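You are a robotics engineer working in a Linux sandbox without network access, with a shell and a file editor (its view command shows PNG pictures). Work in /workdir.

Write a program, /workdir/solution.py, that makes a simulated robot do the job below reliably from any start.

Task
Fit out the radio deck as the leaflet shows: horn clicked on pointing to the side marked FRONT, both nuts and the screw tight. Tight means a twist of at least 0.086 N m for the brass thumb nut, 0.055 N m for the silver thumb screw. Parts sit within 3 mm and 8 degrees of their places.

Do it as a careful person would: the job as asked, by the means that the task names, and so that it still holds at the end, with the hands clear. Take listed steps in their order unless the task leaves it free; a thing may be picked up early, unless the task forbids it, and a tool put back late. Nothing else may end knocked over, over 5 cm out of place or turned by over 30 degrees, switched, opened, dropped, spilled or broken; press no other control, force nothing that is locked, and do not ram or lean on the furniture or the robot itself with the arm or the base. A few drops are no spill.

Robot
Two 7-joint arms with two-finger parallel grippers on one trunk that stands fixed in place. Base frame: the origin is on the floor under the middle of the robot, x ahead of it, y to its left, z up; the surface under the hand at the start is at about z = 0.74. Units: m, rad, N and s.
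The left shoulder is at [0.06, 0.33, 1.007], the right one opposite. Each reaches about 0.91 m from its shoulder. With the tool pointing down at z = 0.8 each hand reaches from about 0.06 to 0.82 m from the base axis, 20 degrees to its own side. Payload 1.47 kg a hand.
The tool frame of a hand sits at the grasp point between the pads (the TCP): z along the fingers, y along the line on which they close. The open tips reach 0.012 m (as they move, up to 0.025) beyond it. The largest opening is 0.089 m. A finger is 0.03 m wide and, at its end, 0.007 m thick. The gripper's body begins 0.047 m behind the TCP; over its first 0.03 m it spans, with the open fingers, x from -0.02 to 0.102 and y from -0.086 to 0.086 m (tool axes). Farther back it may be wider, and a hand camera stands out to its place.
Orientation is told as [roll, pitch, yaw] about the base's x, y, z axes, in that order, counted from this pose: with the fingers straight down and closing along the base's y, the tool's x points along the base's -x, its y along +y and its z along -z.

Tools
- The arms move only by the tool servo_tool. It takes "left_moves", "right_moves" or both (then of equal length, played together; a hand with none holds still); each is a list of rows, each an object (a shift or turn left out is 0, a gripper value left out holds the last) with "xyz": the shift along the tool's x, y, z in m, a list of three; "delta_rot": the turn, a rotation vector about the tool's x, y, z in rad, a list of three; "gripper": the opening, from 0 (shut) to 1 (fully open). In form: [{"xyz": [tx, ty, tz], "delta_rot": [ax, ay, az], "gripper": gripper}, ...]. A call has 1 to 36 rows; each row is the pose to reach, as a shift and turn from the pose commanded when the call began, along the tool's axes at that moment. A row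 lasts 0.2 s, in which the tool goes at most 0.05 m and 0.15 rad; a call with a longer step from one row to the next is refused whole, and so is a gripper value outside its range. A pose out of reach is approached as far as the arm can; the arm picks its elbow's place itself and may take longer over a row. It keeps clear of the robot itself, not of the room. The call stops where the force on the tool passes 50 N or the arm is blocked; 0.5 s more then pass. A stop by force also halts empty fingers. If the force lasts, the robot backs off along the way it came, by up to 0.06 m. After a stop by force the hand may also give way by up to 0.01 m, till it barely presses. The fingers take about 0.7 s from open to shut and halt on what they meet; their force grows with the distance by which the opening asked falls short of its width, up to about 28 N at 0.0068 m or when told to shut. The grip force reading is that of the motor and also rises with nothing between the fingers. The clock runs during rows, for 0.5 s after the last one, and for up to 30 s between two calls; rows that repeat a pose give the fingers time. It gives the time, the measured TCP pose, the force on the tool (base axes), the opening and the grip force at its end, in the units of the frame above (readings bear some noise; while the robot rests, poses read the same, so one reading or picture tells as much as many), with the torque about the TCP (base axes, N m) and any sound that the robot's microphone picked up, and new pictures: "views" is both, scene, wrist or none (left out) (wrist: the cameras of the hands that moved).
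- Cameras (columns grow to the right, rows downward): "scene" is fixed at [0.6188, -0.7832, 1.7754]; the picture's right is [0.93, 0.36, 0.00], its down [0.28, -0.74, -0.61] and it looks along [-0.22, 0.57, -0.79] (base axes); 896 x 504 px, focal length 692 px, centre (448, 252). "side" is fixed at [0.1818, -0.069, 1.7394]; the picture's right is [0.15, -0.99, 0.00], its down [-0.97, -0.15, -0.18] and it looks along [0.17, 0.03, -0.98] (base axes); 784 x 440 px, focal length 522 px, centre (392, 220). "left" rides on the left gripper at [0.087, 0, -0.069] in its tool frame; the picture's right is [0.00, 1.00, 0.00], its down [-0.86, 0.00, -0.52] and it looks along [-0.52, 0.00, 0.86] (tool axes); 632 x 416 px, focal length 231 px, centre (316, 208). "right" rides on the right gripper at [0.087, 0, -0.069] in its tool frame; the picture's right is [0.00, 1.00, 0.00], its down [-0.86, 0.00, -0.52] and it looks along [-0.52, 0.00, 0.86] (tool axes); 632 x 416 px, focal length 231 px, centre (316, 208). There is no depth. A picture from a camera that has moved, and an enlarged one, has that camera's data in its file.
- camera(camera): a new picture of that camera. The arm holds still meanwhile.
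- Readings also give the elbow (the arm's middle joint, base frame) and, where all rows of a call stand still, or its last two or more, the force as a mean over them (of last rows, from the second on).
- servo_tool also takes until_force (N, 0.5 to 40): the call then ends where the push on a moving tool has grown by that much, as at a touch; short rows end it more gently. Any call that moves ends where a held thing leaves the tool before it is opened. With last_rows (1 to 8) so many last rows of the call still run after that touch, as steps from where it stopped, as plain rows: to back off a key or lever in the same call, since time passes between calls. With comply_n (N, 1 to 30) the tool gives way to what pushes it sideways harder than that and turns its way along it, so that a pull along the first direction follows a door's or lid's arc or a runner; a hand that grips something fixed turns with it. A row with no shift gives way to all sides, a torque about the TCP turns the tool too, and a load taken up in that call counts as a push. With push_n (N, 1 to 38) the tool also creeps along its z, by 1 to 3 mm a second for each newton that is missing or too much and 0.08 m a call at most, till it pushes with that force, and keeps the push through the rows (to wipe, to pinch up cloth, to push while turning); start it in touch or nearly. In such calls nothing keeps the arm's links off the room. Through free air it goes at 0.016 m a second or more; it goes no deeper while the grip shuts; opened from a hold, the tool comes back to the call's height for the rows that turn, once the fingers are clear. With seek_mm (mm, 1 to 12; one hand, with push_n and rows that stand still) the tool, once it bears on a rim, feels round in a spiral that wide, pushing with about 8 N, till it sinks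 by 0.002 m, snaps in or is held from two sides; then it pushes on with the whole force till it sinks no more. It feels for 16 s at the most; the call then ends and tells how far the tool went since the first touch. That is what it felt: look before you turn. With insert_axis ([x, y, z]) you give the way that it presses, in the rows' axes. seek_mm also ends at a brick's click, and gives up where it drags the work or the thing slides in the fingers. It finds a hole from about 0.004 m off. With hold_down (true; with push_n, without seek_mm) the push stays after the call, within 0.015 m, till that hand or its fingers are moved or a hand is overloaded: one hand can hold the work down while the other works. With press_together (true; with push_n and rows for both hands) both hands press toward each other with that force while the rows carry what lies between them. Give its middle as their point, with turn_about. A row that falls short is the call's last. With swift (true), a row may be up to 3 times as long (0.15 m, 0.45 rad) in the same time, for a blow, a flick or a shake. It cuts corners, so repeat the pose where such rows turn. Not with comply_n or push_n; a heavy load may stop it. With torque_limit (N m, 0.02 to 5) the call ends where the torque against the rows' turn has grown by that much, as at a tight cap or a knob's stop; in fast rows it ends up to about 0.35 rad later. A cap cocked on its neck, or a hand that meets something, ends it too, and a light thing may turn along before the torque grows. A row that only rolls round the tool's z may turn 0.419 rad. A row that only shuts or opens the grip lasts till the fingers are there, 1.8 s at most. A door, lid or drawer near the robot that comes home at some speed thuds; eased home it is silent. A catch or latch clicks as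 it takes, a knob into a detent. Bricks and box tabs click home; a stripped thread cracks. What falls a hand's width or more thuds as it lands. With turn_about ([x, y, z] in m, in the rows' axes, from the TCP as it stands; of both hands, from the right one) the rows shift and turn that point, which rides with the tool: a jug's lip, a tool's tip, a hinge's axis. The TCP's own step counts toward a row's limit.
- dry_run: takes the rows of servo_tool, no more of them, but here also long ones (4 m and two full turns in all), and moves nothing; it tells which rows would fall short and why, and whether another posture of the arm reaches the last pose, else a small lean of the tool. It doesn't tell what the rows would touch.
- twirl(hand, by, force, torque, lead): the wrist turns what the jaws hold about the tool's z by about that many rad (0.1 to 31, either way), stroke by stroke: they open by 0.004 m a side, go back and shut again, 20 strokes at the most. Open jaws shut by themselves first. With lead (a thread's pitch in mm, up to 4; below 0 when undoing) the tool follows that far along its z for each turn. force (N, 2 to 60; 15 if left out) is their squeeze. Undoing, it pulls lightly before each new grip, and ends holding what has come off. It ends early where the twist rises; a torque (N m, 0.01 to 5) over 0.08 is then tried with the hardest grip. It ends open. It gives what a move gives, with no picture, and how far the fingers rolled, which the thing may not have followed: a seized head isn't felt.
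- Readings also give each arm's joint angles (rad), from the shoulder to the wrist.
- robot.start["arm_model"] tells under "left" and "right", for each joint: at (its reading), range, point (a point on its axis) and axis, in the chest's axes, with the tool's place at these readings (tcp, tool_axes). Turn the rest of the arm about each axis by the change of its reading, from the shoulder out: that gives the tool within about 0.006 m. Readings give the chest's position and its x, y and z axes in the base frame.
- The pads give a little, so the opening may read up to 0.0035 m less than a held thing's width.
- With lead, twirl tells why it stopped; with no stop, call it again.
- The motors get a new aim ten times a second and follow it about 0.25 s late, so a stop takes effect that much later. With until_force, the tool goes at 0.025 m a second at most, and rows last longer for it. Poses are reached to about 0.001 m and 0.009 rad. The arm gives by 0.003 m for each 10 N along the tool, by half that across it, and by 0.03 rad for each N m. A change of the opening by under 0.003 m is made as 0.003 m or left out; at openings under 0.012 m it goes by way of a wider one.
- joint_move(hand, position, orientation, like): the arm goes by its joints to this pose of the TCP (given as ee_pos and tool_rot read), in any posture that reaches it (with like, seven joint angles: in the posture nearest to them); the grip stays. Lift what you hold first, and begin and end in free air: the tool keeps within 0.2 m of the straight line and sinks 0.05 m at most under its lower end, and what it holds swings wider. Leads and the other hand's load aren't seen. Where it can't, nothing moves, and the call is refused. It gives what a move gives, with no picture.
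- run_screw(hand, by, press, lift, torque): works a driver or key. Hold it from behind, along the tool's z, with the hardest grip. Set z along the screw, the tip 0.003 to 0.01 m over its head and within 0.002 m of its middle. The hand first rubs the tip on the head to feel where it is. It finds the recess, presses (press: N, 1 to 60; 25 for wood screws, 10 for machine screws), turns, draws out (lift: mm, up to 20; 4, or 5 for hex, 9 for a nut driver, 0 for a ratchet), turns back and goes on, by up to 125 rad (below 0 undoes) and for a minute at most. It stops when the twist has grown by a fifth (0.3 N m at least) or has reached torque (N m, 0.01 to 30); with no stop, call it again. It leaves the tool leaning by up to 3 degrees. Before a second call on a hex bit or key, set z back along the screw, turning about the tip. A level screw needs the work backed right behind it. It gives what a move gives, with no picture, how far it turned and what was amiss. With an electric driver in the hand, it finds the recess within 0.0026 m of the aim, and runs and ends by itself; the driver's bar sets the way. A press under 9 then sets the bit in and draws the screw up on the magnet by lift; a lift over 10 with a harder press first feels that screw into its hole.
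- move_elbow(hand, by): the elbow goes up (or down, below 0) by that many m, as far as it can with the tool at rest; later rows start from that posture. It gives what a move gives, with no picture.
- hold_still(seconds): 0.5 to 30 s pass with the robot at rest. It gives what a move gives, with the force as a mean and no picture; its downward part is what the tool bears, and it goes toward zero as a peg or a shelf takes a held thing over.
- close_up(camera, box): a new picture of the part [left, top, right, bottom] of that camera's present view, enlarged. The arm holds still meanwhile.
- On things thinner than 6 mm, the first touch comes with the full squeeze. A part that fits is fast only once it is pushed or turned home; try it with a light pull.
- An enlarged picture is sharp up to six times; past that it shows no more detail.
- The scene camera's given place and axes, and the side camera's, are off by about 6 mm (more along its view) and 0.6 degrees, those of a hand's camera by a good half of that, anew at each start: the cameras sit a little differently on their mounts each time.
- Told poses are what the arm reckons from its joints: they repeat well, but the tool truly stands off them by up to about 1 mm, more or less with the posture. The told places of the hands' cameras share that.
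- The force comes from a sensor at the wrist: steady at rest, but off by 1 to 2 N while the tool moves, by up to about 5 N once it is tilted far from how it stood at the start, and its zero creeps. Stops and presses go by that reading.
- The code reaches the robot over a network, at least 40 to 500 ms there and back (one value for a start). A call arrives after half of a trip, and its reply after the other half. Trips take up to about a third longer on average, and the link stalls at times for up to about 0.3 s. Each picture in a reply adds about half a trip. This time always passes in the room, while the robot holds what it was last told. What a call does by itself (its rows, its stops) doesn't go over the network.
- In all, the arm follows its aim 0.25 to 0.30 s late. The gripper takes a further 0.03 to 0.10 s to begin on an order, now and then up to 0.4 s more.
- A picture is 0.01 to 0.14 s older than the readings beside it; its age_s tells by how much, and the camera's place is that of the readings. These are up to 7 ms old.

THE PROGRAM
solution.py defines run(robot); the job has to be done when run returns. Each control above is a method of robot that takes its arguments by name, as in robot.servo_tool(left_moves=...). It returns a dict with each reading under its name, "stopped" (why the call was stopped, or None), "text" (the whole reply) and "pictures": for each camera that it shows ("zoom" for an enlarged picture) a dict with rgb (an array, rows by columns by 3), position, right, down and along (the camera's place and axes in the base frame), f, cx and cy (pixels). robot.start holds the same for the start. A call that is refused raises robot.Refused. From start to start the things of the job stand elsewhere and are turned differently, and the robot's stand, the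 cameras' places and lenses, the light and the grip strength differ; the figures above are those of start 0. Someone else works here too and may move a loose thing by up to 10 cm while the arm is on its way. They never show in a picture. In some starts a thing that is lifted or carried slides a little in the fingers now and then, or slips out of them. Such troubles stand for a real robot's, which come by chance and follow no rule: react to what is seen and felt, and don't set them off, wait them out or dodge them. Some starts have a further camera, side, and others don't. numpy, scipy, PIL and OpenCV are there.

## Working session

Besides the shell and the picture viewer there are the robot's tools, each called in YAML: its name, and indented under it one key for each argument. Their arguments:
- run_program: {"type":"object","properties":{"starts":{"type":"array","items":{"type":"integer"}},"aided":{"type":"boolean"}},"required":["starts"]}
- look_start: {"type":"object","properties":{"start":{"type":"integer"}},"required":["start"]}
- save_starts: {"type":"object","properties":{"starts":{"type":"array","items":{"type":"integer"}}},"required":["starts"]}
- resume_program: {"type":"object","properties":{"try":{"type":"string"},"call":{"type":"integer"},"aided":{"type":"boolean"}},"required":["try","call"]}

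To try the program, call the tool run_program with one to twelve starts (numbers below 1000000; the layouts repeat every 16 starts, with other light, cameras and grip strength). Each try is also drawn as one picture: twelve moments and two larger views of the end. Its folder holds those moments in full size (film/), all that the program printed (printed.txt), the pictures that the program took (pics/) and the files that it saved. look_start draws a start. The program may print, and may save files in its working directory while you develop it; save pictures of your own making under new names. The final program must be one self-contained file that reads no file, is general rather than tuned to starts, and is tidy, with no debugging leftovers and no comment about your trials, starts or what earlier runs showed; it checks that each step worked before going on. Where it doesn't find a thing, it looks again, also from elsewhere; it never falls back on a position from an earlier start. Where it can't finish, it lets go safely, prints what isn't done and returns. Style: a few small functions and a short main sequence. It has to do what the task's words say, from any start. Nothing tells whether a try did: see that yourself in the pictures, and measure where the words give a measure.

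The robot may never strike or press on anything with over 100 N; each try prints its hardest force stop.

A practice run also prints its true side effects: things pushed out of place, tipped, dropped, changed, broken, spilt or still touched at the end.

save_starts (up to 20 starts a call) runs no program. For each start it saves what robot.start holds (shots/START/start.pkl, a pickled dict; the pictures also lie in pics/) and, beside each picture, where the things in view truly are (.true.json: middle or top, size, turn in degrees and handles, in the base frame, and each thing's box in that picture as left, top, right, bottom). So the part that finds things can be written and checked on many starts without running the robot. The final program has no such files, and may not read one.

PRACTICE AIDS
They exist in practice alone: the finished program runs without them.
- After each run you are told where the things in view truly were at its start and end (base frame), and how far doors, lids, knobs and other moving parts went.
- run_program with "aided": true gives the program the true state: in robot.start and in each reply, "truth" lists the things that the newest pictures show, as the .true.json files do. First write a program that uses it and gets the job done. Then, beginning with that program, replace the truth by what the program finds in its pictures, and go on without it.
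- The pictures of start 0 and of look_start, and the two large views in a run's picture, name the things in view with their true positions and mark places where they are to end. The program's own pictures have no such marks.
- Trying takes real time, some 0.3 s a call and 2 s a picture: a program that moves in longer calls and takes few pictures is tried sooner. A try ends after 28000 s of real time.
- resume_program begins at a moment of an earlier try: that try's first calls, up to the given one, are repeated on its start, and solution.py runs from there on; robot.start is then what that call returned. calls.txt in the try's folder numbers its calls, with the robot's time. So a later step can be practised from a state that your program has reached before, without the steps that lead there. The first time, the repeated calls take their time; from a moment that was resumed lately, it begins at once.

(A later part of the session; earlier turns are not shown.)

```bash
cd /workdir && ls -la . src x runs && cat mk.sh && wc -l src/*.py && cat src/a_geom.py src/b_shape.py src/c_models.py
```

```text
.:
total 108
drwxr-xr-x 10 agent agent  4096 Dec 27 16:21 .
drwxr-xr-x 22 root  root   4096 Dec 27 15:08 ..
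drwxr-xr-x  2 agent agent  4096 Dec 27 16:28 __pycache__
-rwxr-xr-x  1 agent agent   103 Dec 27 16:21 mk.sh
-rw-r--r--  1 agent agent   846 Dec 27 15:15 mont.py
drwxr-xr-x  2 agent agent  4096 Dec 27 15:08 pics
drwxr-xr-x 18 agent agent  4096 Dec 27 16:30 runs
drwxr-xr-x 18 agent agent  4096 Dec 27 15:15 shots
-rw-r--r--  1 agent agent   963 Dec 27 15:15 show.py
-rw-r--r--  1 agent agent   587 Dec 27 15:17 show2.py
-rw-r--r--  1 agent agent 49483 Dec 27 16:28 solution.py
drwxr-xr-x  2 agent agent  4096 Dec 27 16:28 src
drwxr-xr-x  3 agent agent  4096 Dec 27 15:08 start0
drwxr-xr-x  2 agent agent  4096 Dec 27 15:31 v
drwxr-xr-x  2 agent agent  4096 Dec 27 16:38 x

runs:
total 72
drwxr-xr-x 18 agent agent 4096 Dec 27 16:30 .
drwxr-xr-x 10 agent agent 4096 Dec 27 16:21 ..
drwxr-xr-x  4 agent agent 4096 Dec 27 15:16 002_start2
drwxr-xr-x  4 agent agent 4096 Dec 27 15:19 003_start0
drwxr-xr-x  4 agent agent 4096 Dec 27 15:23 004_start7
drwxr-xr-x  4 agent agent 4096 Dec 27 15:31 005_start15
drwxr-xr-x  4 agent agent 4096 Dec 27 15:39 006_start0
drwxr-xr-x  4 agent agent 4096 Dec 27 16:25 007_start0
drwxr-xr-x  4 agent agent 4096 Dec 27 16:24 007_start4
drwxr-xr-x  4 agent agent 4096 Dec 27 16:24 007_start7
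drwxr-xr-x  4 agent agent 4096 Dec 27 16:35 008_start0
drwxr-xr-x  4 agent agent 4096 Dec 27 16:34 008_start1
drwxr-xr-x  4 agent agent 4096 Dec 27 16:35 008_start10
drwxr-xr-x  4 agent agent 4096 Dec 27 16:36 008_start14
drwxr-xr-x  4 agent agent 4096 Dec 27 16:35 008_start2
drwxr-xr-x  4 agent agent 4096 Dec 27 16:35 008_start5
drwxr-xr-x  4 agent agent 4096 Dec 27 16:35 008_start7
drwxr-xr-x  4 agent agent 4096 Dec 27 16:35 008_start9

src:
total 64
drwxr-xr-x  2 agent agent 4096 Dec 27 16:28 .
drwxr-xr-x 10 agent agent 4096 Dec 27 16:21 ..
-rw-r--r--  1 agent agent 1818 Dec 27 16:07 a_geom.py
-rw-r--r--  1 agent agent 3999 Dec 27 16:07 b_shape.py
-rw-r--r--  1 agent agent 4033 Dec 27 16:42 c_models.py
-rw-r--r--  1 agent agent 7315 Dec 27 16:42 d_fit.py
-rw-r--r--  1 agent agent 7157 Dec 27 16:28 e_hand.py
-rw-r--r--  1 agent agent 9697 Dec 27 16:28 f_plan.py
-rw-r--r--  1 agent agent 2816 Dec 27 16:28 g_move.py
-rw-r--r--  1 agent agent 3990 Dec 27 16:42 h_see.py
-rw-r--r--  1 agent agent 6708 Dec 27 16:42 i_find.py

x:
total 116
drwxr-xr-x  2 agent agent 4096 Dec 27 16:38 .
drwxr-xr-x 10 agent agent 4096 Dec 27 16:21 ..
-rw-r--r--  1 agent agent  256 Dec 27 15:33 M15.npy
-rw-r--r--  1 agent agent  256 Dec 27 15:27 M7.npy
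-rw-r--r--  1 agent agent 2118 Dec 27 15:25 c1.py
-rw-r--r--  1 agent agent 1593 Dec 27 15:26 c2.py
-rw-r--r--  1 agent agent 3014 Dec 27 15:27 c3.py
-rw-r--r--  1 agent agent 2324 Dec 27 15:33 c4.py
-rw-r--r--  1 agent agent 1849 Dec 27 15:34 c5.py
-rw-r--r--  1 agent agent 1888 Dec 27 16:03 c6.py
-rw-r--r--  1 agent agent 1387 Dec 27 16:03 c7.py
-rw-r--r--  1 agent agent  716 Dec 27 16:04 c8.py
-rw-r--r--  1 agent agent  176 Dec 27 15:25 cal7.npy
-rw-r--r--  1 agent agent  931 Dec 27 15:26 deck7.pkl
-rw-r--r--  1 agent agent  946 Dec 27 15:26 deck7b.pkl
-rw-r--r--  1 agent agent 3766 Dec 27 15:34 dev.py
-rw-r--r--  1 agent agent 2739 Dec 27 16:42 devlog.py
-rw-r--r--  1 agent agent 1504 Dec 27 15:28 e1.py
-rw-r--r--  1 agent agent 1524 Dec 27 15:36 e2.py
-rw-r--r--  1 agent agent  978 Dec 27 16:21 e3.py
-rw-r--r--  1 agent agent  780 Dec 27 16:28 e4.py
-rw-r--r--  1 agent agent 3297 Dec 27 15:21 lib0.py
-rw-r--r--  1 agent agent 1690 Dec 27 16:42 m.py
-rw-r--r--  1 agent agent  256 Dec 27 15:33 mount15.npy
-rw-r--r--  1 agent agent 1078 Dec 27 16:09 off.py
-rw-r--r--  1 agent agent 1213 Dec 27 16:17 t1.py
-rw-r--r--  1 agent agent  987 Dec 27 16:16 t2.py
-rw-r--r--  1 agent agent 1863 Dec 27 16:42 t3.py
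-rw-r--r--  1 agent agent  918 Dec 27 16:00 tab.py
#!/bin/bash
cd /workdir; cat src/*.py x/devlog.py "$@" > solution.py; python -m py_compile solution.py
   79 src/a_geom.py
   93 src/b_shape.py
  119 src/c_models.py
  142 src/d_fit.py
  149 src/e_hand.py
  180 src/f_plan.py
   65 src/g_move.py
   74 src/h_see.py
  129 src/i_find.py
 1030 total
"""Fits out the radio deck: servo, clamp, two nuts, horn, screw and pack, in the leaflet's order."""
import cv2
import numpy as np
from scipy import ndimage
from scipy.spatial.transform import Rotation

MM = 0.001
X, Y, UP = np.eye(3)


# ---------------------------------------------------------------- poses (4 x 4 matrices)

def pose(at=(0, 0, 0), turn=(0, 0, 0)):
    T = np.eye(4)
    T[:3, :3] = Rotation.from_rotvec(turn).as_matrix()
    T[:3, 3] = at
    return T


def flat(x, y, z, yaw):
    return pose((x, y, z), (0, 0, yaw))


def inv(T):
    return np.linalg.inv(T)


def apply(T, points):
    return np.asarray(points, float) @ T[:3, :3].T + T[:3, 3]


def dot(a, b):
    return (a * b).sum(-1)


def turn_of(T):
    return Rotation.from_matrix(T[:3, :3]).as_rotvec()


def yaw_of(T):
    return np.arctan2(T[1, 0] - T[0, 1], T[0, 0] + T[1, 1])


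def angle(a, b):
    return np.arccos(np.clip(dot(a, b), -1, 1))


def swing(a, b):
    """The rotation vector that takes direction a to direction b by the nearest way."""
    axis = np.cross(a, b)
    return angle(a, b) * unit(axis if norm(axis) > 1e-9 else np.cross(a, np.roll(a, 1)))


def wrap(a):
    return (a + np.pi) % (2 * np.pi) - np.pi


def norm(v):
    return np.linalg.norm(v, axis=-1)


def unit(v):
    return v / (norm(v)[..., None] + 1e-12)


def raised(T, by):
    return pose(by * UP) @ T


def turned(T, turn, about):
    """T turned by a rotation vector of the base frame about a point."""
    return pose(about, turn) @ pose(-np.asarray(about)) @ T


def between(a, b, step):
    """Poses from a (left out) to b by the nearest way, at most step apart."""
    by = inv(a) @ b
    n = int(max(norm(by[:3, 3]) / step, norm(turn_of(by)) / 0.13)) + 1
    return [a @ pose(t * by[:3, 3], t * turn_of(by)) for t in np.arange(1, n + 1) / n]


# ---------------------------------------------------------------- shapes (drawn in mm)

class Shape:
    """Edges to look for in pictures, and the convex solids that can hide them."""

    def __init__(self, spacing):
        self.spacing = spacing
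        self.points, self.tangents = np.zeros((0, 3)), np.zeros((0, 3))
        self.solids, self.rounds = [], []

    def add(self, points, tangents):
        self.points = np.vstack([self.points, points * MM])
        self.tangents = np.vstack([self.tangents, tangents])

    def count(self, length, least):
        return max(least, int(length / self.spacing))

    def line(self, a, b):
        a, b = np.array(a, float), np.array(b, float)
        n = self.count(norm(b - a), 1)
        self.add(a + np.outer((np.arange(n) + 1) / (n + 1), b - a), np.tile(unit(b - a), (n, 1)))

    def path(self, corners, z):
        for a, b in zip(corners[:-1], corners[1:]):
            self.line((*a, z), (*b, z))

    def outline(self, corners, z):
        self.path([*corners, corners[0]], z)

    def ring(self, x, y, r, z):
        a = np.linspace(0, 2 * np.pi, self.count(2 * np.pi * r, 16), endpoint=False)
        self.add(np.c_[x + r * np.cos(a), y + r * np.sin(a), z + 0 * a], np.c_[-np.sin(a), np.cos(a), 0 * a])

    def solid(self, corners, z0, z1):
        sides = unit(np.roll(corners, -1, 0) - corners)
        out = np.c_[sides[:, 1], -sides[:, 0]]
        planes = np.c_[out, 0 * out[:, 0], (out * corners).sum(1) * MM]
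        self.solids.append(np.vstack([planes, [0, 0, 1, z1 * MM], [0, 0, -1, -z0 * MM]]))

    def prism(self, corners, z0, z1, foot=True):
        corners = np.array(corners, float)
        self.solid(corners, z0, z1)
        self.outline(corners, z1)
        if foot:
            self.outline(corners, z0)
        for c in corners:
            self.line((*c, z0), (*c, z1))

    def box(self, x0, x1, y0, y1, z0, z1, foot=True):
        self.prism(rectangle(x0, x1, y0, y1), z0, z1, foot)

    def cylinder(self, x, y, r, z0, z1, foot=True, top=True):
        a = np.linspace(0, 2 * np.pi, 20, endpoint=False)
        self.solid(np.c_[x + r * np.cos(a), y + r * np.sin(a)], z0, z1)
        self.rounds.append((x * MM, y * MM, r * MM, np.linspace(z0, z1, self.count(z1 - z0, 2) + 2)[1:-1] * MM))
        for z in [z0] * foot + [z1] * top:
            self.ring(x, y, r, z)

    def edges(self, eye):
        """All edge points and their directions, with the contours of round parts as seen from eye."""
        points, tangents = [self.points], [self.tangents]
        for x, y, r, zs in self.rounds:
            away = np.arctan2(eye[1] - y, eye[0] - x)
            half = np.arccos(min(1.0, r / np.hypot(eye[1] - y, eye[0] - x)))
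            for a in (away - half, away + half):
                points.append(np.c_[x + r * np.cos(a) + 0 * zs, y + r * np.sin(a) + 0 * zs, zs])
                tangents.append(np.tile(UP, (len(zs), 1)))
        return np.vstack(points), np.vstack(tangents)

    def depth(self, eye, points, grow=-0.06 * MM):
        """How far along the way from each point to eye (0 to 1) the last solid is left; 0 if none is met."""
        depth = np.zeros(len(points))
        for planes in self.solids:
            gap = planes[:, 3] + grow - points @ planes[:, :3].T
            rate = (eye - points) @ planes[:, :3].T
            t = gap / np.where(abs(rate) < 1e-12, 1e-12, rate)
            enter = np.where(rate <= -1e-12, t, 0).max(1).clip(0)
            leave = np.where(rate > -1e-12, t, 1).min(1)
            depth = np.maximum(depth, leave * (enter < leave))
        return depth


def rectangle(x0, x1, y0, y1):
    return np.array([(x0, y0), (x1, y0), (x1, y1), (x0, y1)], float)


def rounded(half, y0, y1, r=3.0):
    a = np.radians([0, 30, 60, 90])
    arc = r * np.c_[np.cos(a), np.sin(a)]
    return np.vstack([(half - r, y0 + r) + arc[:, ::-1] * (1, -1), (half - r, y1 - r) + arc,
                      (r - half, y1 - r) + arc[:, ::-1] * (-1, 1), (r - half, y0 + r) - arc])


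def deck_shape():
    """x runs from the servo's well to the tray; FRONT is on the side of -y."""
    s = Shape(1.3)
    s.box(-100, 100, -40, 40, 2, 11.1, foot=False)
    s.box(-96.1, 93.5, -29.9, 29.9, 11.1, 14.3, foot=False)
    s.outline(rectangle(-70.7, -25.7, -39.7, -30.7), 11.2)
    s.box(-9.05, -6.65, -26.7, 26.7, 14.3, 28.5, foot=False)
    s.box(94.1, 95.9, -26.7, 26.7, 14.3, 28.5, foot=False)
    for d in (-1, 1):
        s.box(*sorted((-48 + d * 21.1, -48 + d * 28.4)), -13.55, 13.55, 14.3, 42, foot=False)
        s.box(*sorted((-48 + d * 28.4, -48 + d * 41.15)), -13.55, 13.55, 14.3, 44.2, foot=False)
        s.box(-69.1, -26.9, *sorted((d * 11.85, d * 13.55)), 14.3, 30, foot=False)
        s.box(-9.05, 95.9, *sorted((d * 24.3, d * 26.7)), 14.3, 28.5, foot=False)
        s.cylinder(-48 + d * 35, 0, 2.08, 44.2, 55, foot=False, top=False)
        s.ring(-91.3, d * 26.1, 0.95, 16.5)
        s.ring(-17.9, d * 26.1, 0.95, 16.5)
    return s


def servo_shape():
    s = Shape(0.9)
    s.box(-20.1, 20.1, -9.85, 9.85, 0.3, 37.5)
    s.cylinder(-10, 0, 6.9, 37.5, 39.4, foot=False)
    s.cylinder(-10, 0, 2.8, 39.4, 44.2, foot=False)
    s.ring(-10, 0, 1.3, 44.2)
    s.outline(rectangle(-20.1, 20.1, -9.85, 9.85), 6.7)
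    s.outline(rectangle(-20.1, 20.1, -9.85, 9.85), 24.8)
    for d in (-1, 1):
        s.box(*sorted((d * 20.1, d * 27.35)), -9.3, 9.3, 26.3, 28.5)
        s.ring(d * 24.07, -5, 2.25, 28.7)
        s.ring(d * 24.07, 5, 2.25, 28.7)
    return s


def clamp_shape():
    s = Shape(1.0)
    for d in (-1, 1):
        s.solid(rectangle(*sorted((d * 20.9, d * 42.1)), -15, 15), 0.15, 4.85)
        s.solid(rectangle(-42.1, 42.1, *sorted((d * 10.57, d * 15))), 0.15, 4.85)
        for z in (0.15, 4.85):
            s.ring(d * 35.1, 0, 2.58, z)
    for z in (0.15, 4.85):
        s.outline(rectangle(-42.1, 42.1, -15, 15), z)
        s.outline(rectangle(-20.9, 20.9, -10.57, 10.57), z)
    return s


def ring_shape(radius, bore):
    s = Shape(0.5)
    s.cylinder(0, 0, radius, 0, 9)
    s.ring(0, 0, bore, 0)
    s.ring(0, 0, bore, 9)
    return s


def horn_shape():
    s = Shape(0.6)
    s.cylinder(0, 0, 7.05, 0.2, 7.5)
    s.prism([(-3.5, -28.8), (3.5, -28.8), (5.28, -3), (-5.28, -3)], 2.4, 7.3)
    s.ring(0, 0, 1.62, 7.5)
    s.ring(0, -19.04, 1.45, 7.3)
    s.ring(0, -24.57, 1.45, 7.3)
    return s


def screw_shape():
    s = Shape(0.45)
    s.cylinder(0, 0, 6.3, 10.7, 19.1)
    s.cylinder(0, 0, 3.5, 7.5, 10.7, top=False)
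    s.cylinder(0, 0, 1.2, 0.2, 7.5, top=False)
    return s


def pack_shape():
    s = Shape(1.3)
    s.box(-47.8, 47.8, -23.35, 23.35, 0.3, 24.5)
    s.line((-47.8, 9, 24.5), (47.8, 9, 24.5))
    s.ring(42.1, 1.8, 2.7, 24.5)
    s.ring(42.1, -13.3, 2.7, 24.5)
    return s


def finger_shape():
    """x across the finger, y up from its tip, z outward from the face of its pad."""
    s = Shape(0.7)
    pad, plate = rounded(14.6, 1.25, 36), rounded(15.6, 0, 38)
    s.solid(pad, 0.2, 2.3)
    s.solid(plate, 2.3, 7.3)
    s.solid(rounded(8.2, 6, 50), 7.3, 14)
    for corners, z in ((pad, 0.2), (plate, 7.3)):
        s.path([(-corners[3, 0], 27), *corners[12:], *corners[:4], (corners[3, 0], 27)], z)
    s.line((14.7, 0.9, 2.3), (14.7, 0.9, 7.3))
    return s


def tip_reach(width):
    """How far the finger tips lie beyond the TCP at an opening; they swing on links of 55 mm."""
    return np.sqrt(0.055 ** 2 - (width / 2 - 0.0089) ** 2) - 0.0304


def finger_poses(width):
    return [flat(0, 0, 0, side) @ pose((0, width / 2, tip_reach(width)), (-np.pi / 2, 0, 0)) for side in (0, np.pi)]


def board_shape():
    """The board under the deck, with the rests of the clamp and the horn, and the screw's holder."""
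    s = Shape(5.0)
    s.box(-301, 301, -111, 111, -10, 0)
    s.box(-246.5, -240.5, 22.5, 68.5, 0, 8)
    s.box(-192, -186, 22.5, 68.5, 0, 8)
    s.box(-141, -129, 36.5, 42.5, 0, 2.5)
    s.cylinder(-135, 62, 2.5, 0, 3)
    s.cylinder(140, -50, 6.04, 0, 9)
    return s


DECK, BOARD, FINGER = deck_shape(), board_shape(), finger_shape()
```

```bash
cd /workdir && cat src/d_fit.py src/e_hand.py
```

```text
# ---------------------------------------------------------------- pictures and edge fitting

class Picture:
    """An image with its lens and the pose of its camera (x right, y down, z along the view)."""

    def __init__(self, data, frame=np.eye(4)):
        self.rgb = np.asarray(data["rgb"])
        self.f, self.centre = data["f"], np.array([data["cx"], data["cy"]]) - 0.5
        self.size = np.array(self.rgb.shape[1::-1])
        self.told = pose(data["position"])
        axes = np.array([data["right"], data["down"], data["along"]]).T
        self.told[:3, :3] = Rotation.from_matrix(axes).as_matrix()
        self.camera = self.told = frame @ self.told
        self.screens, self.fields = [], {}
        self.smooth = cv2.GaussianBlur(self.rgb.astype(np.float32), (0, 0), 0.9)

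    def pixels(self, local):
        return self.f * local[..., :2] / np.maximum(local[..., 2:], 1e-3) + self.centre

    def project(self, points):
        return self.pixels(apply(inv(self.camera), points))

    def at_height(self, uv, z):
        """Where the rays through these pixels meet a level."""
        rays = np.concatenate([(uv - self.centre) / self.f, np.ones_like(uv[..., :1])], -1) @ self.camera[:3, :3].T
        return self.camera[:3, 3] + rays * (z - self.camera[2, 3]) / np.minimum(rays[..., 2:], -1e-3)

    def inside(self, uv, margin=3):
        return ((uv > margin) & (uv < self.size - 1 - margin)).all(-1)

    def screened(self, points):
        """Which points are covered by the hand or by another known thing."""
        hidden = np.zeros(len(points), bool)
        for shape, T, grow in self.screens:
            hidden |= shape.depth(apply(inv(T), self.camera[:3, 3]), apply(inv(T), points), grow) > 0
        return hidden


def sample(image, uv):
    uv = uv.astype(np.float32)
    return cv2.remap(image, uv[..., 0], uv[..., 1], cv2.INTER_LINEAR, borderMode=cv2.BORDER_REPLICATE)


def visible_edges(shape, picture, seen):
    """The shape's edge points in view, with their pixels and normals; seen is its pose in the camera."""
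    eye = inv(seen)[:3, 3]
    points, tangents = shape.edges(eye)
    uv = picture.pixels(apply(seen, points))
    along = picture.pixels(apply(seen, points + 0.1 * MM * tangents)) - uv
    keep = picture.inside(uv) & (norm(along) > 0.03 * MM * picture.f / norm(eye))
    keep[keep] = (shape.depth(eye, points[keep]) == 0) & ~picture.screened(apply(picture.camera @ seen, points[keep]))
    return points[keep], uv[keep], unit(along[keep])[:, ::-1] * (1, -1)


def nearest_edges(picture, uv, normals, reach):
    """The offset along each normal (pixels) of the likeliest edge within reach, and its contrast."""
    step = max(0.5, reach / 12)
    offsets = np.arange(-np.ceil(reach / step) - 2, np.ceil(reach / step) + 3) * step
    across = uv[:, None] + offsets[:, None] * normals[:, None]
    side = (normals[:, ::-1] * (1, -1))[:, None] * max(1.5, step)
    profile = sum(sample(picture.smooth, across + k * side) for k in (-1, 0, 1)) / 3
    slope = norm(profile[:, 2:] - profile[:, :-2]) / (2 * min(step, 1.0))
    before, peak, after = slope[:, :-2], slope[:, 1:-1], slope[:, 2:]
    worth = np.sqrt(peak) * np.exp(-0.7 * (offsets[2:-2] / reach) ** 2) * (peak >= before) * (peak > after)
    best = np.arange(len(uv)), worth.argmax(1)
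    bend = np.minimum(before[best] - 2 * peak[best] + after[best], -1e-6)
    fine = np.clip(0.5 * (before[best] - after[best]) / bend, -0.5, 0.5)
    return offsets[2:-2][best[1]] + fine * step, peak[best] * (worth[best] > 0)


def edge_field(smooth, blur):
    """Per pixel, the direction of the edge as (cos, sin) of its doubled angle, faded where it is weak."""
    gx, gy = (cv2.Sobel(smooth, cv2.CV_32F, dx, 1 - dx, scale=1 / 8) for dx in (1, 0))
    xx, yy, xy = (gx * gx).sum(2), (gy * gy).sum(2), (gx * gy).sum(2)
    return cv2.GaussianBlur(np.dstack([xx - yy, 2 * xy]) / (xx + yy + 25)[..., None], (0, 0), blur)


def doubled(normals):
    return np.c_[normals[:, 0] ** 2 - normals[:, 1] ** 2, 2 * normals[:, 0] * normals[:, 1]]


def best_slide(picture, uv, normals, reach):
    """The shift, up to reach pixels, that lays most of the points on edges of their direction, and its score."""
    step = 2 ** max(0, int(np.log2(reach / 8)))
    if step not in picture.fields:
        picture.fields[step] = edge_field(picture.smooth, 0.7 * step)
    ticks = np.arange(-int(reach / step), int(reach / step) + 1) * step
    shifts = np.stack(np.meshgrid(ticks, ticks), -1).reshape(-1, 2)
    some = slice(None, None, 1 + len(uv) // 400)
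    score = (sample(picture.fields[step], uv[some] + shifts[:, None]) * doubled(normals[some])).sum(2).mean(1)
    return shifts[score.argmax()], score.max() * len(uv)


def fit_edges(views, seen_at, spread, slides, reaches=(1.5, 1.5, 1.0, 1.0, 0.7, 0.5, 0.4)):
    """Finds the unknowns x (zero at first, give or take spread) that lay shapes' edges on pictures.

    views are pairs of shape and picture, and seen_at(x) gives each shape's pose in its camera. The shapes are
    first slid whole by up to slides, then each edge point looks for its edge within reaches (all in mm).
    Also returns, for each edge point in view, whether it was found.
    """
    spread = np.array(spread, float)
    x = np.zeros(len(spread))
    for stage, reach in enumerate([*slides, *reaches]):
        poses = seen_at(x)
        nudged = [seen_at(x + 1e-6 * e) for e in np.eye(len(x))]
        rows, misses, weights, found = [], [], [], []
        for k, (shape, picture) in enumerate(views):
            points, uv, normals = visible_edges(shape, picture, poses[k])
            if len(points) < 5:
                continue
            scale = picture.f * MM / np.median(apply(poses[k], points)[:, 2])
            if stage < len(slides):
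                offset = normals @ best_slide(picture, uv, normals, reach * scale)[0]
                contrast = np.full(len(uv), 9.0)
            else:
                offset, contrast = nearest_edges(picture, uv, normals, max(1.5, reach * scale))
            rows.append(np.array([((picture.pixels(apply(n[k], points)) - uv) * normals).sum(1)
                                  for n in nudged]).T / (1e-6 * scale))
            misses.append(offset / scale)
            weights.append(contrast ** 2 / (contrast ** 2 + 9) * min(1.0, scale / 4) ** 2)
            found.append((contrast > 2) & (abs(offset) < max(0.9, 0.3 * scale)))
        if not rows:
            return x, np.zeros(1, bool)
        J, miss, weight = np.vstack(rows), np.concatenate(misses), np.concatenate(weights)
        dx = np.zeros(len(x))
        for _ in range(6):
            w = weight / (1 + ((miss - J @ dx) / (0.3 * reach)) ** 2) / max(0.6, reach) ** 2
            dx = np.linalg.solve((J.T * w) @ J + np.diag(spread ** -2), (J.T * w) @ miss - x / spread ** 2)
        x = x + dx
    return x, np.concatenate(found)


def fit_pose(shape, picture, guess, spread, slides, **options):
    """A shape's pose near a guess, and which of its edges were found; spread is along and about the world's axes."""
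    middle = apply(guess, shape.points.mean(0))

    def moved(x):
        return pose(x[:3]) @ turned(guess, x[3:], middle)
    x, found = fit_edges([(shape, picture)], lambda x: [inv(picture.camera) @ moved(x)], spread, slides, **options)
    return moved(x), found


# ---------------------------------------------------------------- one arm with its gripper and camera

FULL_OPENING = 0.0887
DOWN = pose(turn=(0, np.pi, 0))
UPPER_ARM, FOREARM, WRIST_OFFSET, WRIST_TO_TCP = 0.2977, 0.3511, 0.076, 0.247


class Trouble(Exception):
    """A step did not work; the message says what was seen or felt."""


class Hand:
    """Its poses are in the world, which is the deck's frame once the deck is found; base is the robot's pose there."""

    def __init__(self, robot, side):
        self.robot, self.side, self.reply = robot, side, robot.start
        self.sign = 1 if side == "left" else -1
        self.base, self.fix = np.eye(4), np.eye(4)
        self.root = np.add(robot.start["chest position"], robot.start["arm_model"][side]["point"][0])
        self.tool = self.read_pose()
        picture = Picture(robot.start["pictures"][side])
        self.lens = picture.f, picture.centre, picture.size
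        self.mount = inv(self.tool) @ picture.told
        self.parked, self.opening = False, FULL_OPENING

    def read(self, name):
        return np.array(self.reply[f"{self.side}_{name}"], float)

    def read_pose(self):
        turn = Rotation.from_euler("xyz", self.read("tool_rot")).as_rotvec()
        return self.base @ pose(self.read("ee_pos"), turn) @ DOWN

    @property
    def width(self):
        return float(self.read("grip_width"))

    @property
    def shoulder(self):
        return apply(self.base, self.root)

    def anchor(self, deck):
        """Moves the world's origin to where this hand's camera saw the deck."""
        self.base, self.tool = inv(deck) @ self.base, inv(deck) @ self.tool

    def posture(self, at, axis):
        """With the elbow up: the span from shoulder to wrist, the wrist's bend, and where its roll is zero."""
        top = at - WRIST_TO_TCP * axis - self.shoulder
        forearm = unit(top)
        for _ in range(4):
            zero = unit(forearm - dot(forearm, axis)[..., None] * axis)
            wrist = top - WRIST_OFFSET * zero
            span, out = norm(wrist), unit(wrist)
            cosine = (FOREARM ** 2 + span ** 2 - UPPER_ARM ** 2) / (2 * FOREARM * span)
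            droop = 0.22 + np.arccos(np.clip(cosine, -1, 1))[..., None]
            forearm = np.cos(droop) * out - np.sin(droop) * unit(UP - out[..., 2:] * out)
        return span, angle(forearm, axis), zero

    def roll(self, T):
        zero = self.posture(T[..., :3, 3], T[..., :3, 2])[2]
        return np.arctan2(dot(T[..., :3, 1], zero), dot(T[..., :3, 0], zero))

    def rolled(self, at, axis, roll):
        """The tool pose at a place, pointing along axis, with the last joint at about that angle."""
        zero = self.posture(at, axis)[2]
        x = np.cos(roll) * zero - np.sin(roll) * np.cross(axis, zero)
        T = pose(at)
        T[:3, :3] = np.c_[x, np.cross(axis, x), axis]
        return T

    def present_roll(self):
        joint = self.sign * self.read("joint angles")[6]
        return joint + wrap(self.roll(self.tool) - joint)

    def strain(self, T):
        """How awkward tool poses are for this arm; infinite where they are out of reach."""
        span, bend, _ = self.posture(T[..., :3, 3], T[..., :3, 2])
        roll = abs(self.roll(T))
        across = -self.sign * apply(inv(self.base), T[..., :3, 3] - WRIST_TO_TCP * T[..., :3, 2])[..., 1]
        beyond = np.maximum(0, [40 * (span - 0.615), 4 * (0.28 - span), 2 * (roll - 2.3), 2 * (0.8 - bend),
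                                2 * (bend - 2.0), 3 * across]).sum(0)
        within = (0.2 < span) & (span < 0.641) & (0.5 < bend) & (bend < 2.5) & (roll < 2.8) & (across < 0.25)
        return np.where(within, 0.5 * span + 0.02 * roll + beyond, np.inf)

    def call(self, control, **arguments):
        """Any control other than rows that moves this arm."""
        self.reply = getattr(self.robot, control)(hand=self.side, **arguments)
        self.tool = self.read_pose()
        return self.reply

    def is_at(self, T):
        told = self.read_pose()
        return norm(T[:3, 3] - told[:3, 3]) < 3.5 * MM and norm(turn_of(inv(T) @ told)) < 0.03

    def raise_elbow(self):
        """The elbow wanders sideways on long moves; it goes back up once it leans over."""
        out = unit(self.tool[:3, 3] - WRIST_TO_TCP * self.tool[:3, 2] - self.shoulder)
        elbow = apply(self.base, self.read("elbow")) - self.shoulder
        if abs(elbow @ unit(np.cross(out, UP))) > 0.07:
            self.call("move_elbow", by=0.3)

    def follow(self, poses, opening=None, **options):
        """Goes through tool poses, one to a row. Tells whether it got through without a stop."""
        for first in range(0, len(poses), 36):
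            steps = [inv(self.tool) @ T for T in poses[first:first + 36]]
            rows = [{"xyz": T[:3, 3].tolist(), "delta_rot": turn_of(T).tolist()} for T in steps]
            if opening is not None:
                self.opening = min(opening, FULL_OPENING)
                rows[0]["gripper"] = float(self.opening / FULL_OPENING)
            self.reply = self.robot.servo_tool(**{f"{self.side}_moves": rows}, **options)
            aim = self.tool @ steps[-1]
            there = self.is_at(aim) and not self.reply["stopped"] and "push_n" not in options
            self.tool = aim if there else self.read_pose()
            if self.reply["stopped"]:
                return False
        return True

    def leg(self, goal):
        """Poses from here to goal, straight on and with the last joint kept within its range."""
        a, first, last = self.tool, self.present_roll(), self.roll(goal)
        shift, lean = goal[:3, 3] - a[:3, 3], goal[:3, 2] - a[:3, 2]
        n = int(max(norm(shift) / 0.02, abs(last - first) / 0.09, norm(lean) / 0.05)) + 1
        return [self.rolled(a[:3, 3] + t * shift, unit(a[:3, 2] + t * lean), first + t * (last - first))
                for t in np.arange(n + 1) / n]

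    def straight(self, goal, step=0.02, **options):
        return self.follow(between(self.tool, goal, step), **options)

    def grip(self, opening):
        self.follow([self.tool] * 3, opening=opening)

    def picture(self, point=None, radius=None):
        """The camera's whole view, or a close-up of a ball round a point. It also tells the tool's exact pose."""
        if point is None:
            data = self.robot.camera(camera=self.side)["pictures"][self.side]
        else:
            f, centre, size = self.lens
            local = apply(inv(self.tool @ self.mount @ self.fix), point)
            depth = max(local[2], 0.03)
            half = size / 2 * np.clip(2 * f * radius * norm(local) / depth ** 2 / size[1], 1 / 6, 1)
            middle = np.clip(f * local[:2] / depth + centre, half, size - half)
            box = np.r_[middle - half, middle + half].round().astype(int).tolist()
            data = self.robot.close_up(camera=self.side, box=box)["pictures"]["zoom"]
        picture = Picture(data, self.base)
        self.tool = picture.told @ inv(self.mount)
        picture.camera = picture.told @ self.fix
        picture.screens = [(FINGER, self.tool @ T, 0.8 * MM) for T in finger_poses(self.width)]
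        return picture
```

```bash
cd /workdir && cat src/f_plan.py src/g_move.py
```

```text
# ---------------------------------------------------------------- the parts, and how to take them where they belong

TABLE = -10 * MM
LEANS = np.radians([0, 15, 35, 55, 75, 90, 105, 125, 145, 165, 180, -165, -145, -125, -105, -90, -75, -55, -35, -15])
PAD_SPOTS = np.array([(0, 7), (0, 5), (0, 3.2), (9, 5), (-9, 5), (9, 3.2), (-9, 3.2), (7.5, 2.2), (-7.5, 2.2),
                      (12.5, 5), (-12.5, 5)]) * MM
YAWS = np.radians(np.arange(0, 360, 15))
ROOM_TO_TAKE, ROOM_TO_LEAVE = 10 * MM, 4.5 * MM


def grasps_of(pinches):
    """Tool poses in a part's frame, with their widths and how loosely they hold.

    A pinch is the yaw of the line on which the fingers close (None: the part's z), the width and the point taken.
    """
    poses, widths, costs = [], [], []
    for yaw, width, point in pinches:
        frame = pose(np.array(point) * MM, (np.pi / 2, 0, 0) if yaw is None else (0, 0, yaw - np.pi / 2))
        for flip in (0, np.pi):
            for lean in LEANS:
                T = frame @ pose(turn=(0, np.pi + lean, 0)) @ flat(0, 0, 0, flip)
                for aside, deep in PAD_SPOTS:
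                    poses.append(T @ pose((aside, 0, deep - tip_reach(width * MM))))
                    widths.append(width * MM)
                    costs.append(60 * (0.007 - deep) + 40 * abs(aside))
    return np.array(poses), np.array(widths), np.array(costs)


class Part:
    """ups are the directions of its own frame that can point up while it lies still, the usual one first."""

    def __init__(self, name, shape, ups, pinches, seat, yaws=(0,)):
        self.name, self.shape, self.yaws = name, shape, yaws
        self.seat = pose((seat[0] * MM, 0, seat[1] * MM))
        self.middle = (shape.points.min(0) + shape.points.max(0)) / 2
        self.radius = norm(shape.points - self.middle).max()
        self.rests = [self.resting(pose(turn=swing(up, UP))) for up in ups]
        self.grasps, self.widths, self.looseness = grasps_of(pinches)
        self.round = len(yaws) > 2
        self.pose, self.fitted = None, False

    def resting(self, T):
        """The pose turned as T, with its middle over the origin and its lowest point at z = 0."""
        return pose((*-apply(T, self.middle)[:2], -apply(T, self.shape.points)[:, 2].min())) @ T

    def twins(self, T):
        """The poses that look the same as T. Of a round part on its side, those with x level."""
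        if self.round and abs(T[2, 2]) < 0.7:
            return [T @ flat(0, 0, 0, np.arctan2(-T[2, 0], T[2, 1]))]
        return [T @ flat(0, 0, 0, yaw) for yaw in self.yaws]

    @property
    def place(self):
        return apply(self.pose, self.middle)


def make_parts():
    across, nut = np.pi / 2, ring_shape(7.02, 2.17)
    return [
        Part("servo", servo_shape(), [UP, Y, -Y], [(across, 19.7, (0, 0, 30)), (0, 54.7, (0, 0, 24))], (-48, 15.7)),
        Part("clamp", clamp_shape(), [UP], [(across, 30, (0, 0, 4.2))], (-48, 44.2), (0, np.pi)),
        Part("first nut", nut, [UP, Y], [(0, 14.2, (0, 0, 6.3))], (-13, 55.5), YAWS),
        Part("second nut", nut, [UP, Y], [(0, 14.2, (0, 0, 6.3))], (-83, 55.5), YAWS),
        Part("horn", horn_shape(), [UP, -UP, X, -X], [(0, 14.1, (0, 0, 6.2)), (across, 35.9, (0, -10.9, 4.8))], (-58, 55.3)),
        Part("screw", screw_shape(), [UP, Y, -UP], [(0, 12.6, (0, 0, 15)), (None, 18.9, (0, 0, 9.6))], (-58, 59.6), YAWS),
        Part("pack", pack_shape(), [UP, -UP, Y, -Y, X, -X], [(across, 46.7, (0, 0, 20)), (None, 24.5, (0, 0, 12.2))], (43.6, 14.3)),
    ]


def lattice(x0, x1, y0, y1, z0, z1, spacing=9.0):
    """Points on the faces of a box (mm)."""
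    ticks = [np.linspace(a, b, int((b - a) / spacing) + 2) for a, b in ((x0, x1), (y0, y1), (z0, z1))]
    points = np.stack(np.meshgrid(*ticks), -1).reshape(-1, 3)
    return points[((points == points.min(0)) | (points == points.max(0))).any(1)] * MM


def finger_points(opening):
    """The outlines of the fingers' plates and spines, in the tool's frame."""
    plate = np.vstack([rounded(15.6, 0, 38), np.c_[np.arange(-10.5, 11, 3), np.zeros(8)],
                       [(x, y) for x in (-15.6, 15.6) for y in range(6, 36, 4)]])
    spine = np.array([(x, y) for x in (-8.2, -2.7, 2.7, 8.2) for y in (6, 14, 25, 40)])
    points = np.vstack([np.c_[outline, np.full(len(outline), z)]
                        for outline, z in ((plate, 0.2), (plate, 3.8), (plate, 7.3), (spine, 11), (spine, 14))]) * MM
    return np.vstack([apply(T, points) for T in finger_poses(opening)])


def body_points(opening):
    """The gripper's links, its body and camera, and the wrist, in the tool's frame."""
    links = opening / MM / 2 + 42
    camera = apply(pose((0.087, 0, -0.069), (0, -0.547, 0)), lattice(-13, 13, -14, 14, -26, 1))
    return np.vstack([lattice(-19, 19, -links + 20, links - 20, -30, -22), lattice(-20, 20, -links, links, -80, -47, 13),
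                      lattice(-58, 38, -45, 45, -140, -90, 16), lattice(-48, 48, -48, 48, -290, -150, 24), camera])


class Relief:
    """The heights of what stands on the table, on a grid of 1 mm, for a hand to keep clear of."""
    HALF = np.array([480, 380])

    def __init__(self, parts):
        x, y = np.indices(2 * self.HALF + 1) * MM - self.HALF[:, None, None] * MM
        leaflet, neighbours = np.clip((y - 0.122) * 1.45, 0, 0.28), 0.07 * (x < -0.355)
        self.exact = TABLE + np.maximum(leaflet, neighbours)
        for shape, T in [(BOARD, np.eye(4)), (DECK, np.eye(4))] + [(p.shape, p.pose) for p in parts if p.pose is not None]:
            self.draw(shape, T)
        self.near, self.wide = (ndimage.maximum_filter(self.exact, size) for size in (3, 17))
        self.low = ndimage.minimum_filter(self.exact, 3)

    def cells(self, points):
        cells = np.clip(np.rint(points[..., :2] / MM).astype(int) + self.HALF, 0, 2 * self.HALF)
        return cells[..., 0], cells[..., 1]

    def draw(self, shape, T):
        i, j = self.cells(apply(T, shape.points))
        i, j = np.mgrid[i.min():i.max() + 1, j.min():j.max() + 1].reshape(2, -1)
        ground = np.c_[(np.c_[i, j] - self.HALF) * MM, np.full(len(i), TABLE)]
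        depth = shape.depth(apply(inv(T), ground + UP), apply(inv(T), ground))
        self.exact[i, j] = np.maximum(self.exact[i, j], TABLE + depth)

    def gap(self, heights, poses, points):
        """For each pose, how far the lowest of the points that ride with it is above the heights."""
        placed = points @ np.swapaxes(poses[..., :3, :3], -1, -2) + poses[..., None, :3, 3]
        return (placed[..., 2] - heights[self.cells(placed)]).min(-1)


def grasp_costs(hands, relief, part, T, room, seated=False):
    """For each hand and grasp, the cost of holding the part that way at pose T; infinite where it can't be done."""
    tools = T @ part.grasps
    lean, skew = angle(tools[:, :3, 2], -UP), abs(tools[:, 2, 1])
    costs = np.array([hand.strain(tools) + hand.strain(raised(tools, 0.04)) for hand in hands]) / 2
    costs += part.looseness + 1.5 * lean + 2 * skew + [[0.1 * hand.parked] for hand in hands]
    costs[:, (lean > 1.1) | (skew > 0.45)] = np.inf
    if seated:
        costs[:, tools[:, 2, 0] < -0.3] = np.inf
    if seated and "nut" in part.name:
        costs[:, (lean > 0.01) | (norm(part.grasps[:, :2, 3]) > 1 * MM)] = np.inf
    for width in np.unique(part.widths):
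        some = np.flatnonzero(np.isfinite(costs).any(0) & (part.widths == width))
        fingers = np.vstack([finger_points(width), finger_points(width + room)])
        fits = relief.gap(relief.near, tools[some], fingers) > 0.4 * MM
        body = relief.gap(relief.wide, tools[some], body_points(width + room))
        costs[:, some] += np.where(fits & (body > 6 * MM), 30 * np.maximum(0, 0.025 - body), np.inf)
    return costs


def free_spots(relief, radius, count=4):
    """Places on the board with room round them, well apart from one another."""
    clear = ndimage.distance_transform_edt(abs(relief.exact) < 0.5 * MM) * MM
    clear = np.minimum(clear, radius + 0.03) - 0.05 * norm(np.indices(clear.shape).T - relief.HALF).T * MM
    spots = []
    for _ in range(count):
        cell = np.array(np.unravel_index(clear.argmax(), clear.shape))
        spots.append((cell - relief.HALF) * MM)
        clear[max(0, cell[0] - 70):cell[0] + 70, max(0, cell[1] - 70):cell[1] + 70] = -1
    return spots


def plan(hands, relief, part):
    """The hand, the grasp and the pose to set the part down in: its seat, or a stop on the way to a better grasp."""
    def costs_at(poses, room, seated=False):
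        return np.array([grasp_costs(hands, relief, part, T, room, seated) for T in poses])
    twins, seats = part.twins(part.pose), part.twins(part.seat)
    here, ahead, stops = costs_at(twins, ROOM_TO_TAKE), costs_at(seats, ROOM_TO_LEAVE, seated=True), []
    if (here.min(0) + ahead).min() > 6:
        rests = part.rests[1:] if part.name == "screw" else part.rests
        stops = [flat(*spot, 0, yaw) @ rest for spot in free_spots(relief, part.radius)
                 for rest in rests for yaw in YAWS[::2]]
        stops = [T for T in stops if relief.gap(relief.wide, T, part.shape.points) > -0.5 * MM]
        there, best = costs_at(stops, ROOM_TO_TAKE), ahead.min(0)
        for _ in range(2):
            via = there + (there + best).min((1, 2))[:, None, None] + 1
            best = np.minimum(best, via.min(0))
        ahead = np.concatenate([ahead, via])
    total = here.min(0) + ahead
    if not np.isfinite(total.min()):
        raise Trouble("no hand has a clear way to take it")
    goal, hand, grasp = np.unravel_index(total.argmin(), total.shape)
    part.pose = twins[here[:, hand, grasp].argmin()]
    return hands[hand], grasp, (seats + stops)[goal], goal < len(seats)


# ---------------------------------------------------------------- moving about

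class Job:
    def __init__(self, robot):
        self.hands = [Hand(robot, side) for side in ("left", "right")]
        self.parts = make_parts()

    def relief(self, without=None):
        return Relief([part for part in self.parts if part is not without])

    def screen(self, picture, without=None):
        """Tells a picture which known things may stand in front of what is looked for."""
        known = [(DECK, np.eye(4))] * (without is not DECK)
        known += [(part.shape, part.pose) for part in self.parts if part.pose is not None and part is not without]
        picture.screens = picture.screens[:2] + [(shape, T, -0.2 * MM) for shape, T in known]
        return picture


def glide(hand, way, opening=None):
    """Through free air, by way of some poses."""
    way = [hand.tool, *way]
    if not hand.follow([T for a, b in zip(way, way[1:]) for T in between(a, b, 0.03)], opening):
        raise Trouble(f"the {hand.side} arm was stopped: {hand.reply['stopped']}")


def travel(hand, goal, relief=None, cargo=np.zeros((0, 3)), margin=0.03, opening=None):
    """Goes up, across and down to goal, with the hand and the cargo's points a margin above everything."""
    poses = np.array(hand.leg(goal))
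    lifts = np.zeros(len(poses))
    if relief is not None:
        points = np.vstack([finger_points(opening or hand.width), finger_points(hand.width), cargo,
                            body_points(max(hand.width, opening or 0))])
        lifts = ndimage.maximum_filter1d(np.maximum(0, margin - relief.gap(relief.wide, poses, points)), 5)
    way = [raised(T, lift) for T, lift in zip(poses, lifts)]
    glide(hand, way[:1] * 2)
    for first in range(0, len(way), 24):
        glide(hand, way[first:first + 24], opening)
        hand.raise_elbow()
    if not hand.is_at(way[-1]):
        glide(hand, way[-1:])
    if not hand.is_at(way[-1]):
        raise Trouble(f"the {hand.side} arm does not reach")
    glide(hand, [goal])


def park(hand, relief=None):
    if not hand.parked:
        aside = hand.shoulder + hand.base[:3, :3] @ (0.27, 0.17 * hand.sign, 0.02)
        travel(hand, hand.rolled(aside, -UP, -0.5 * hand.sign), relief, margin=0.08)
        hand.parked = True


def bring_out(job, hand, relief=None):
    """Makes room for a hand to work."""
    park(job.hands[hand is job.hands[0]], relief)
    hand.parked = False


def overlook(hand, spot, height, ahead, lean=0.3):
    """The tool pose that has the camera straight above a spot, with the fingers on the side opposite to ahead."""
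    out = unit(np.array([*ahead[:2], 0]))
    T = pose(turn=lean * np.cross(out, UP)) @ flat(0, 0, 0, np.arctan2(-out[1], -out[0])) @ DOWN
    return pose(spot + height * UP - apply(T, hand.mount[:3, 3])) @ T
```

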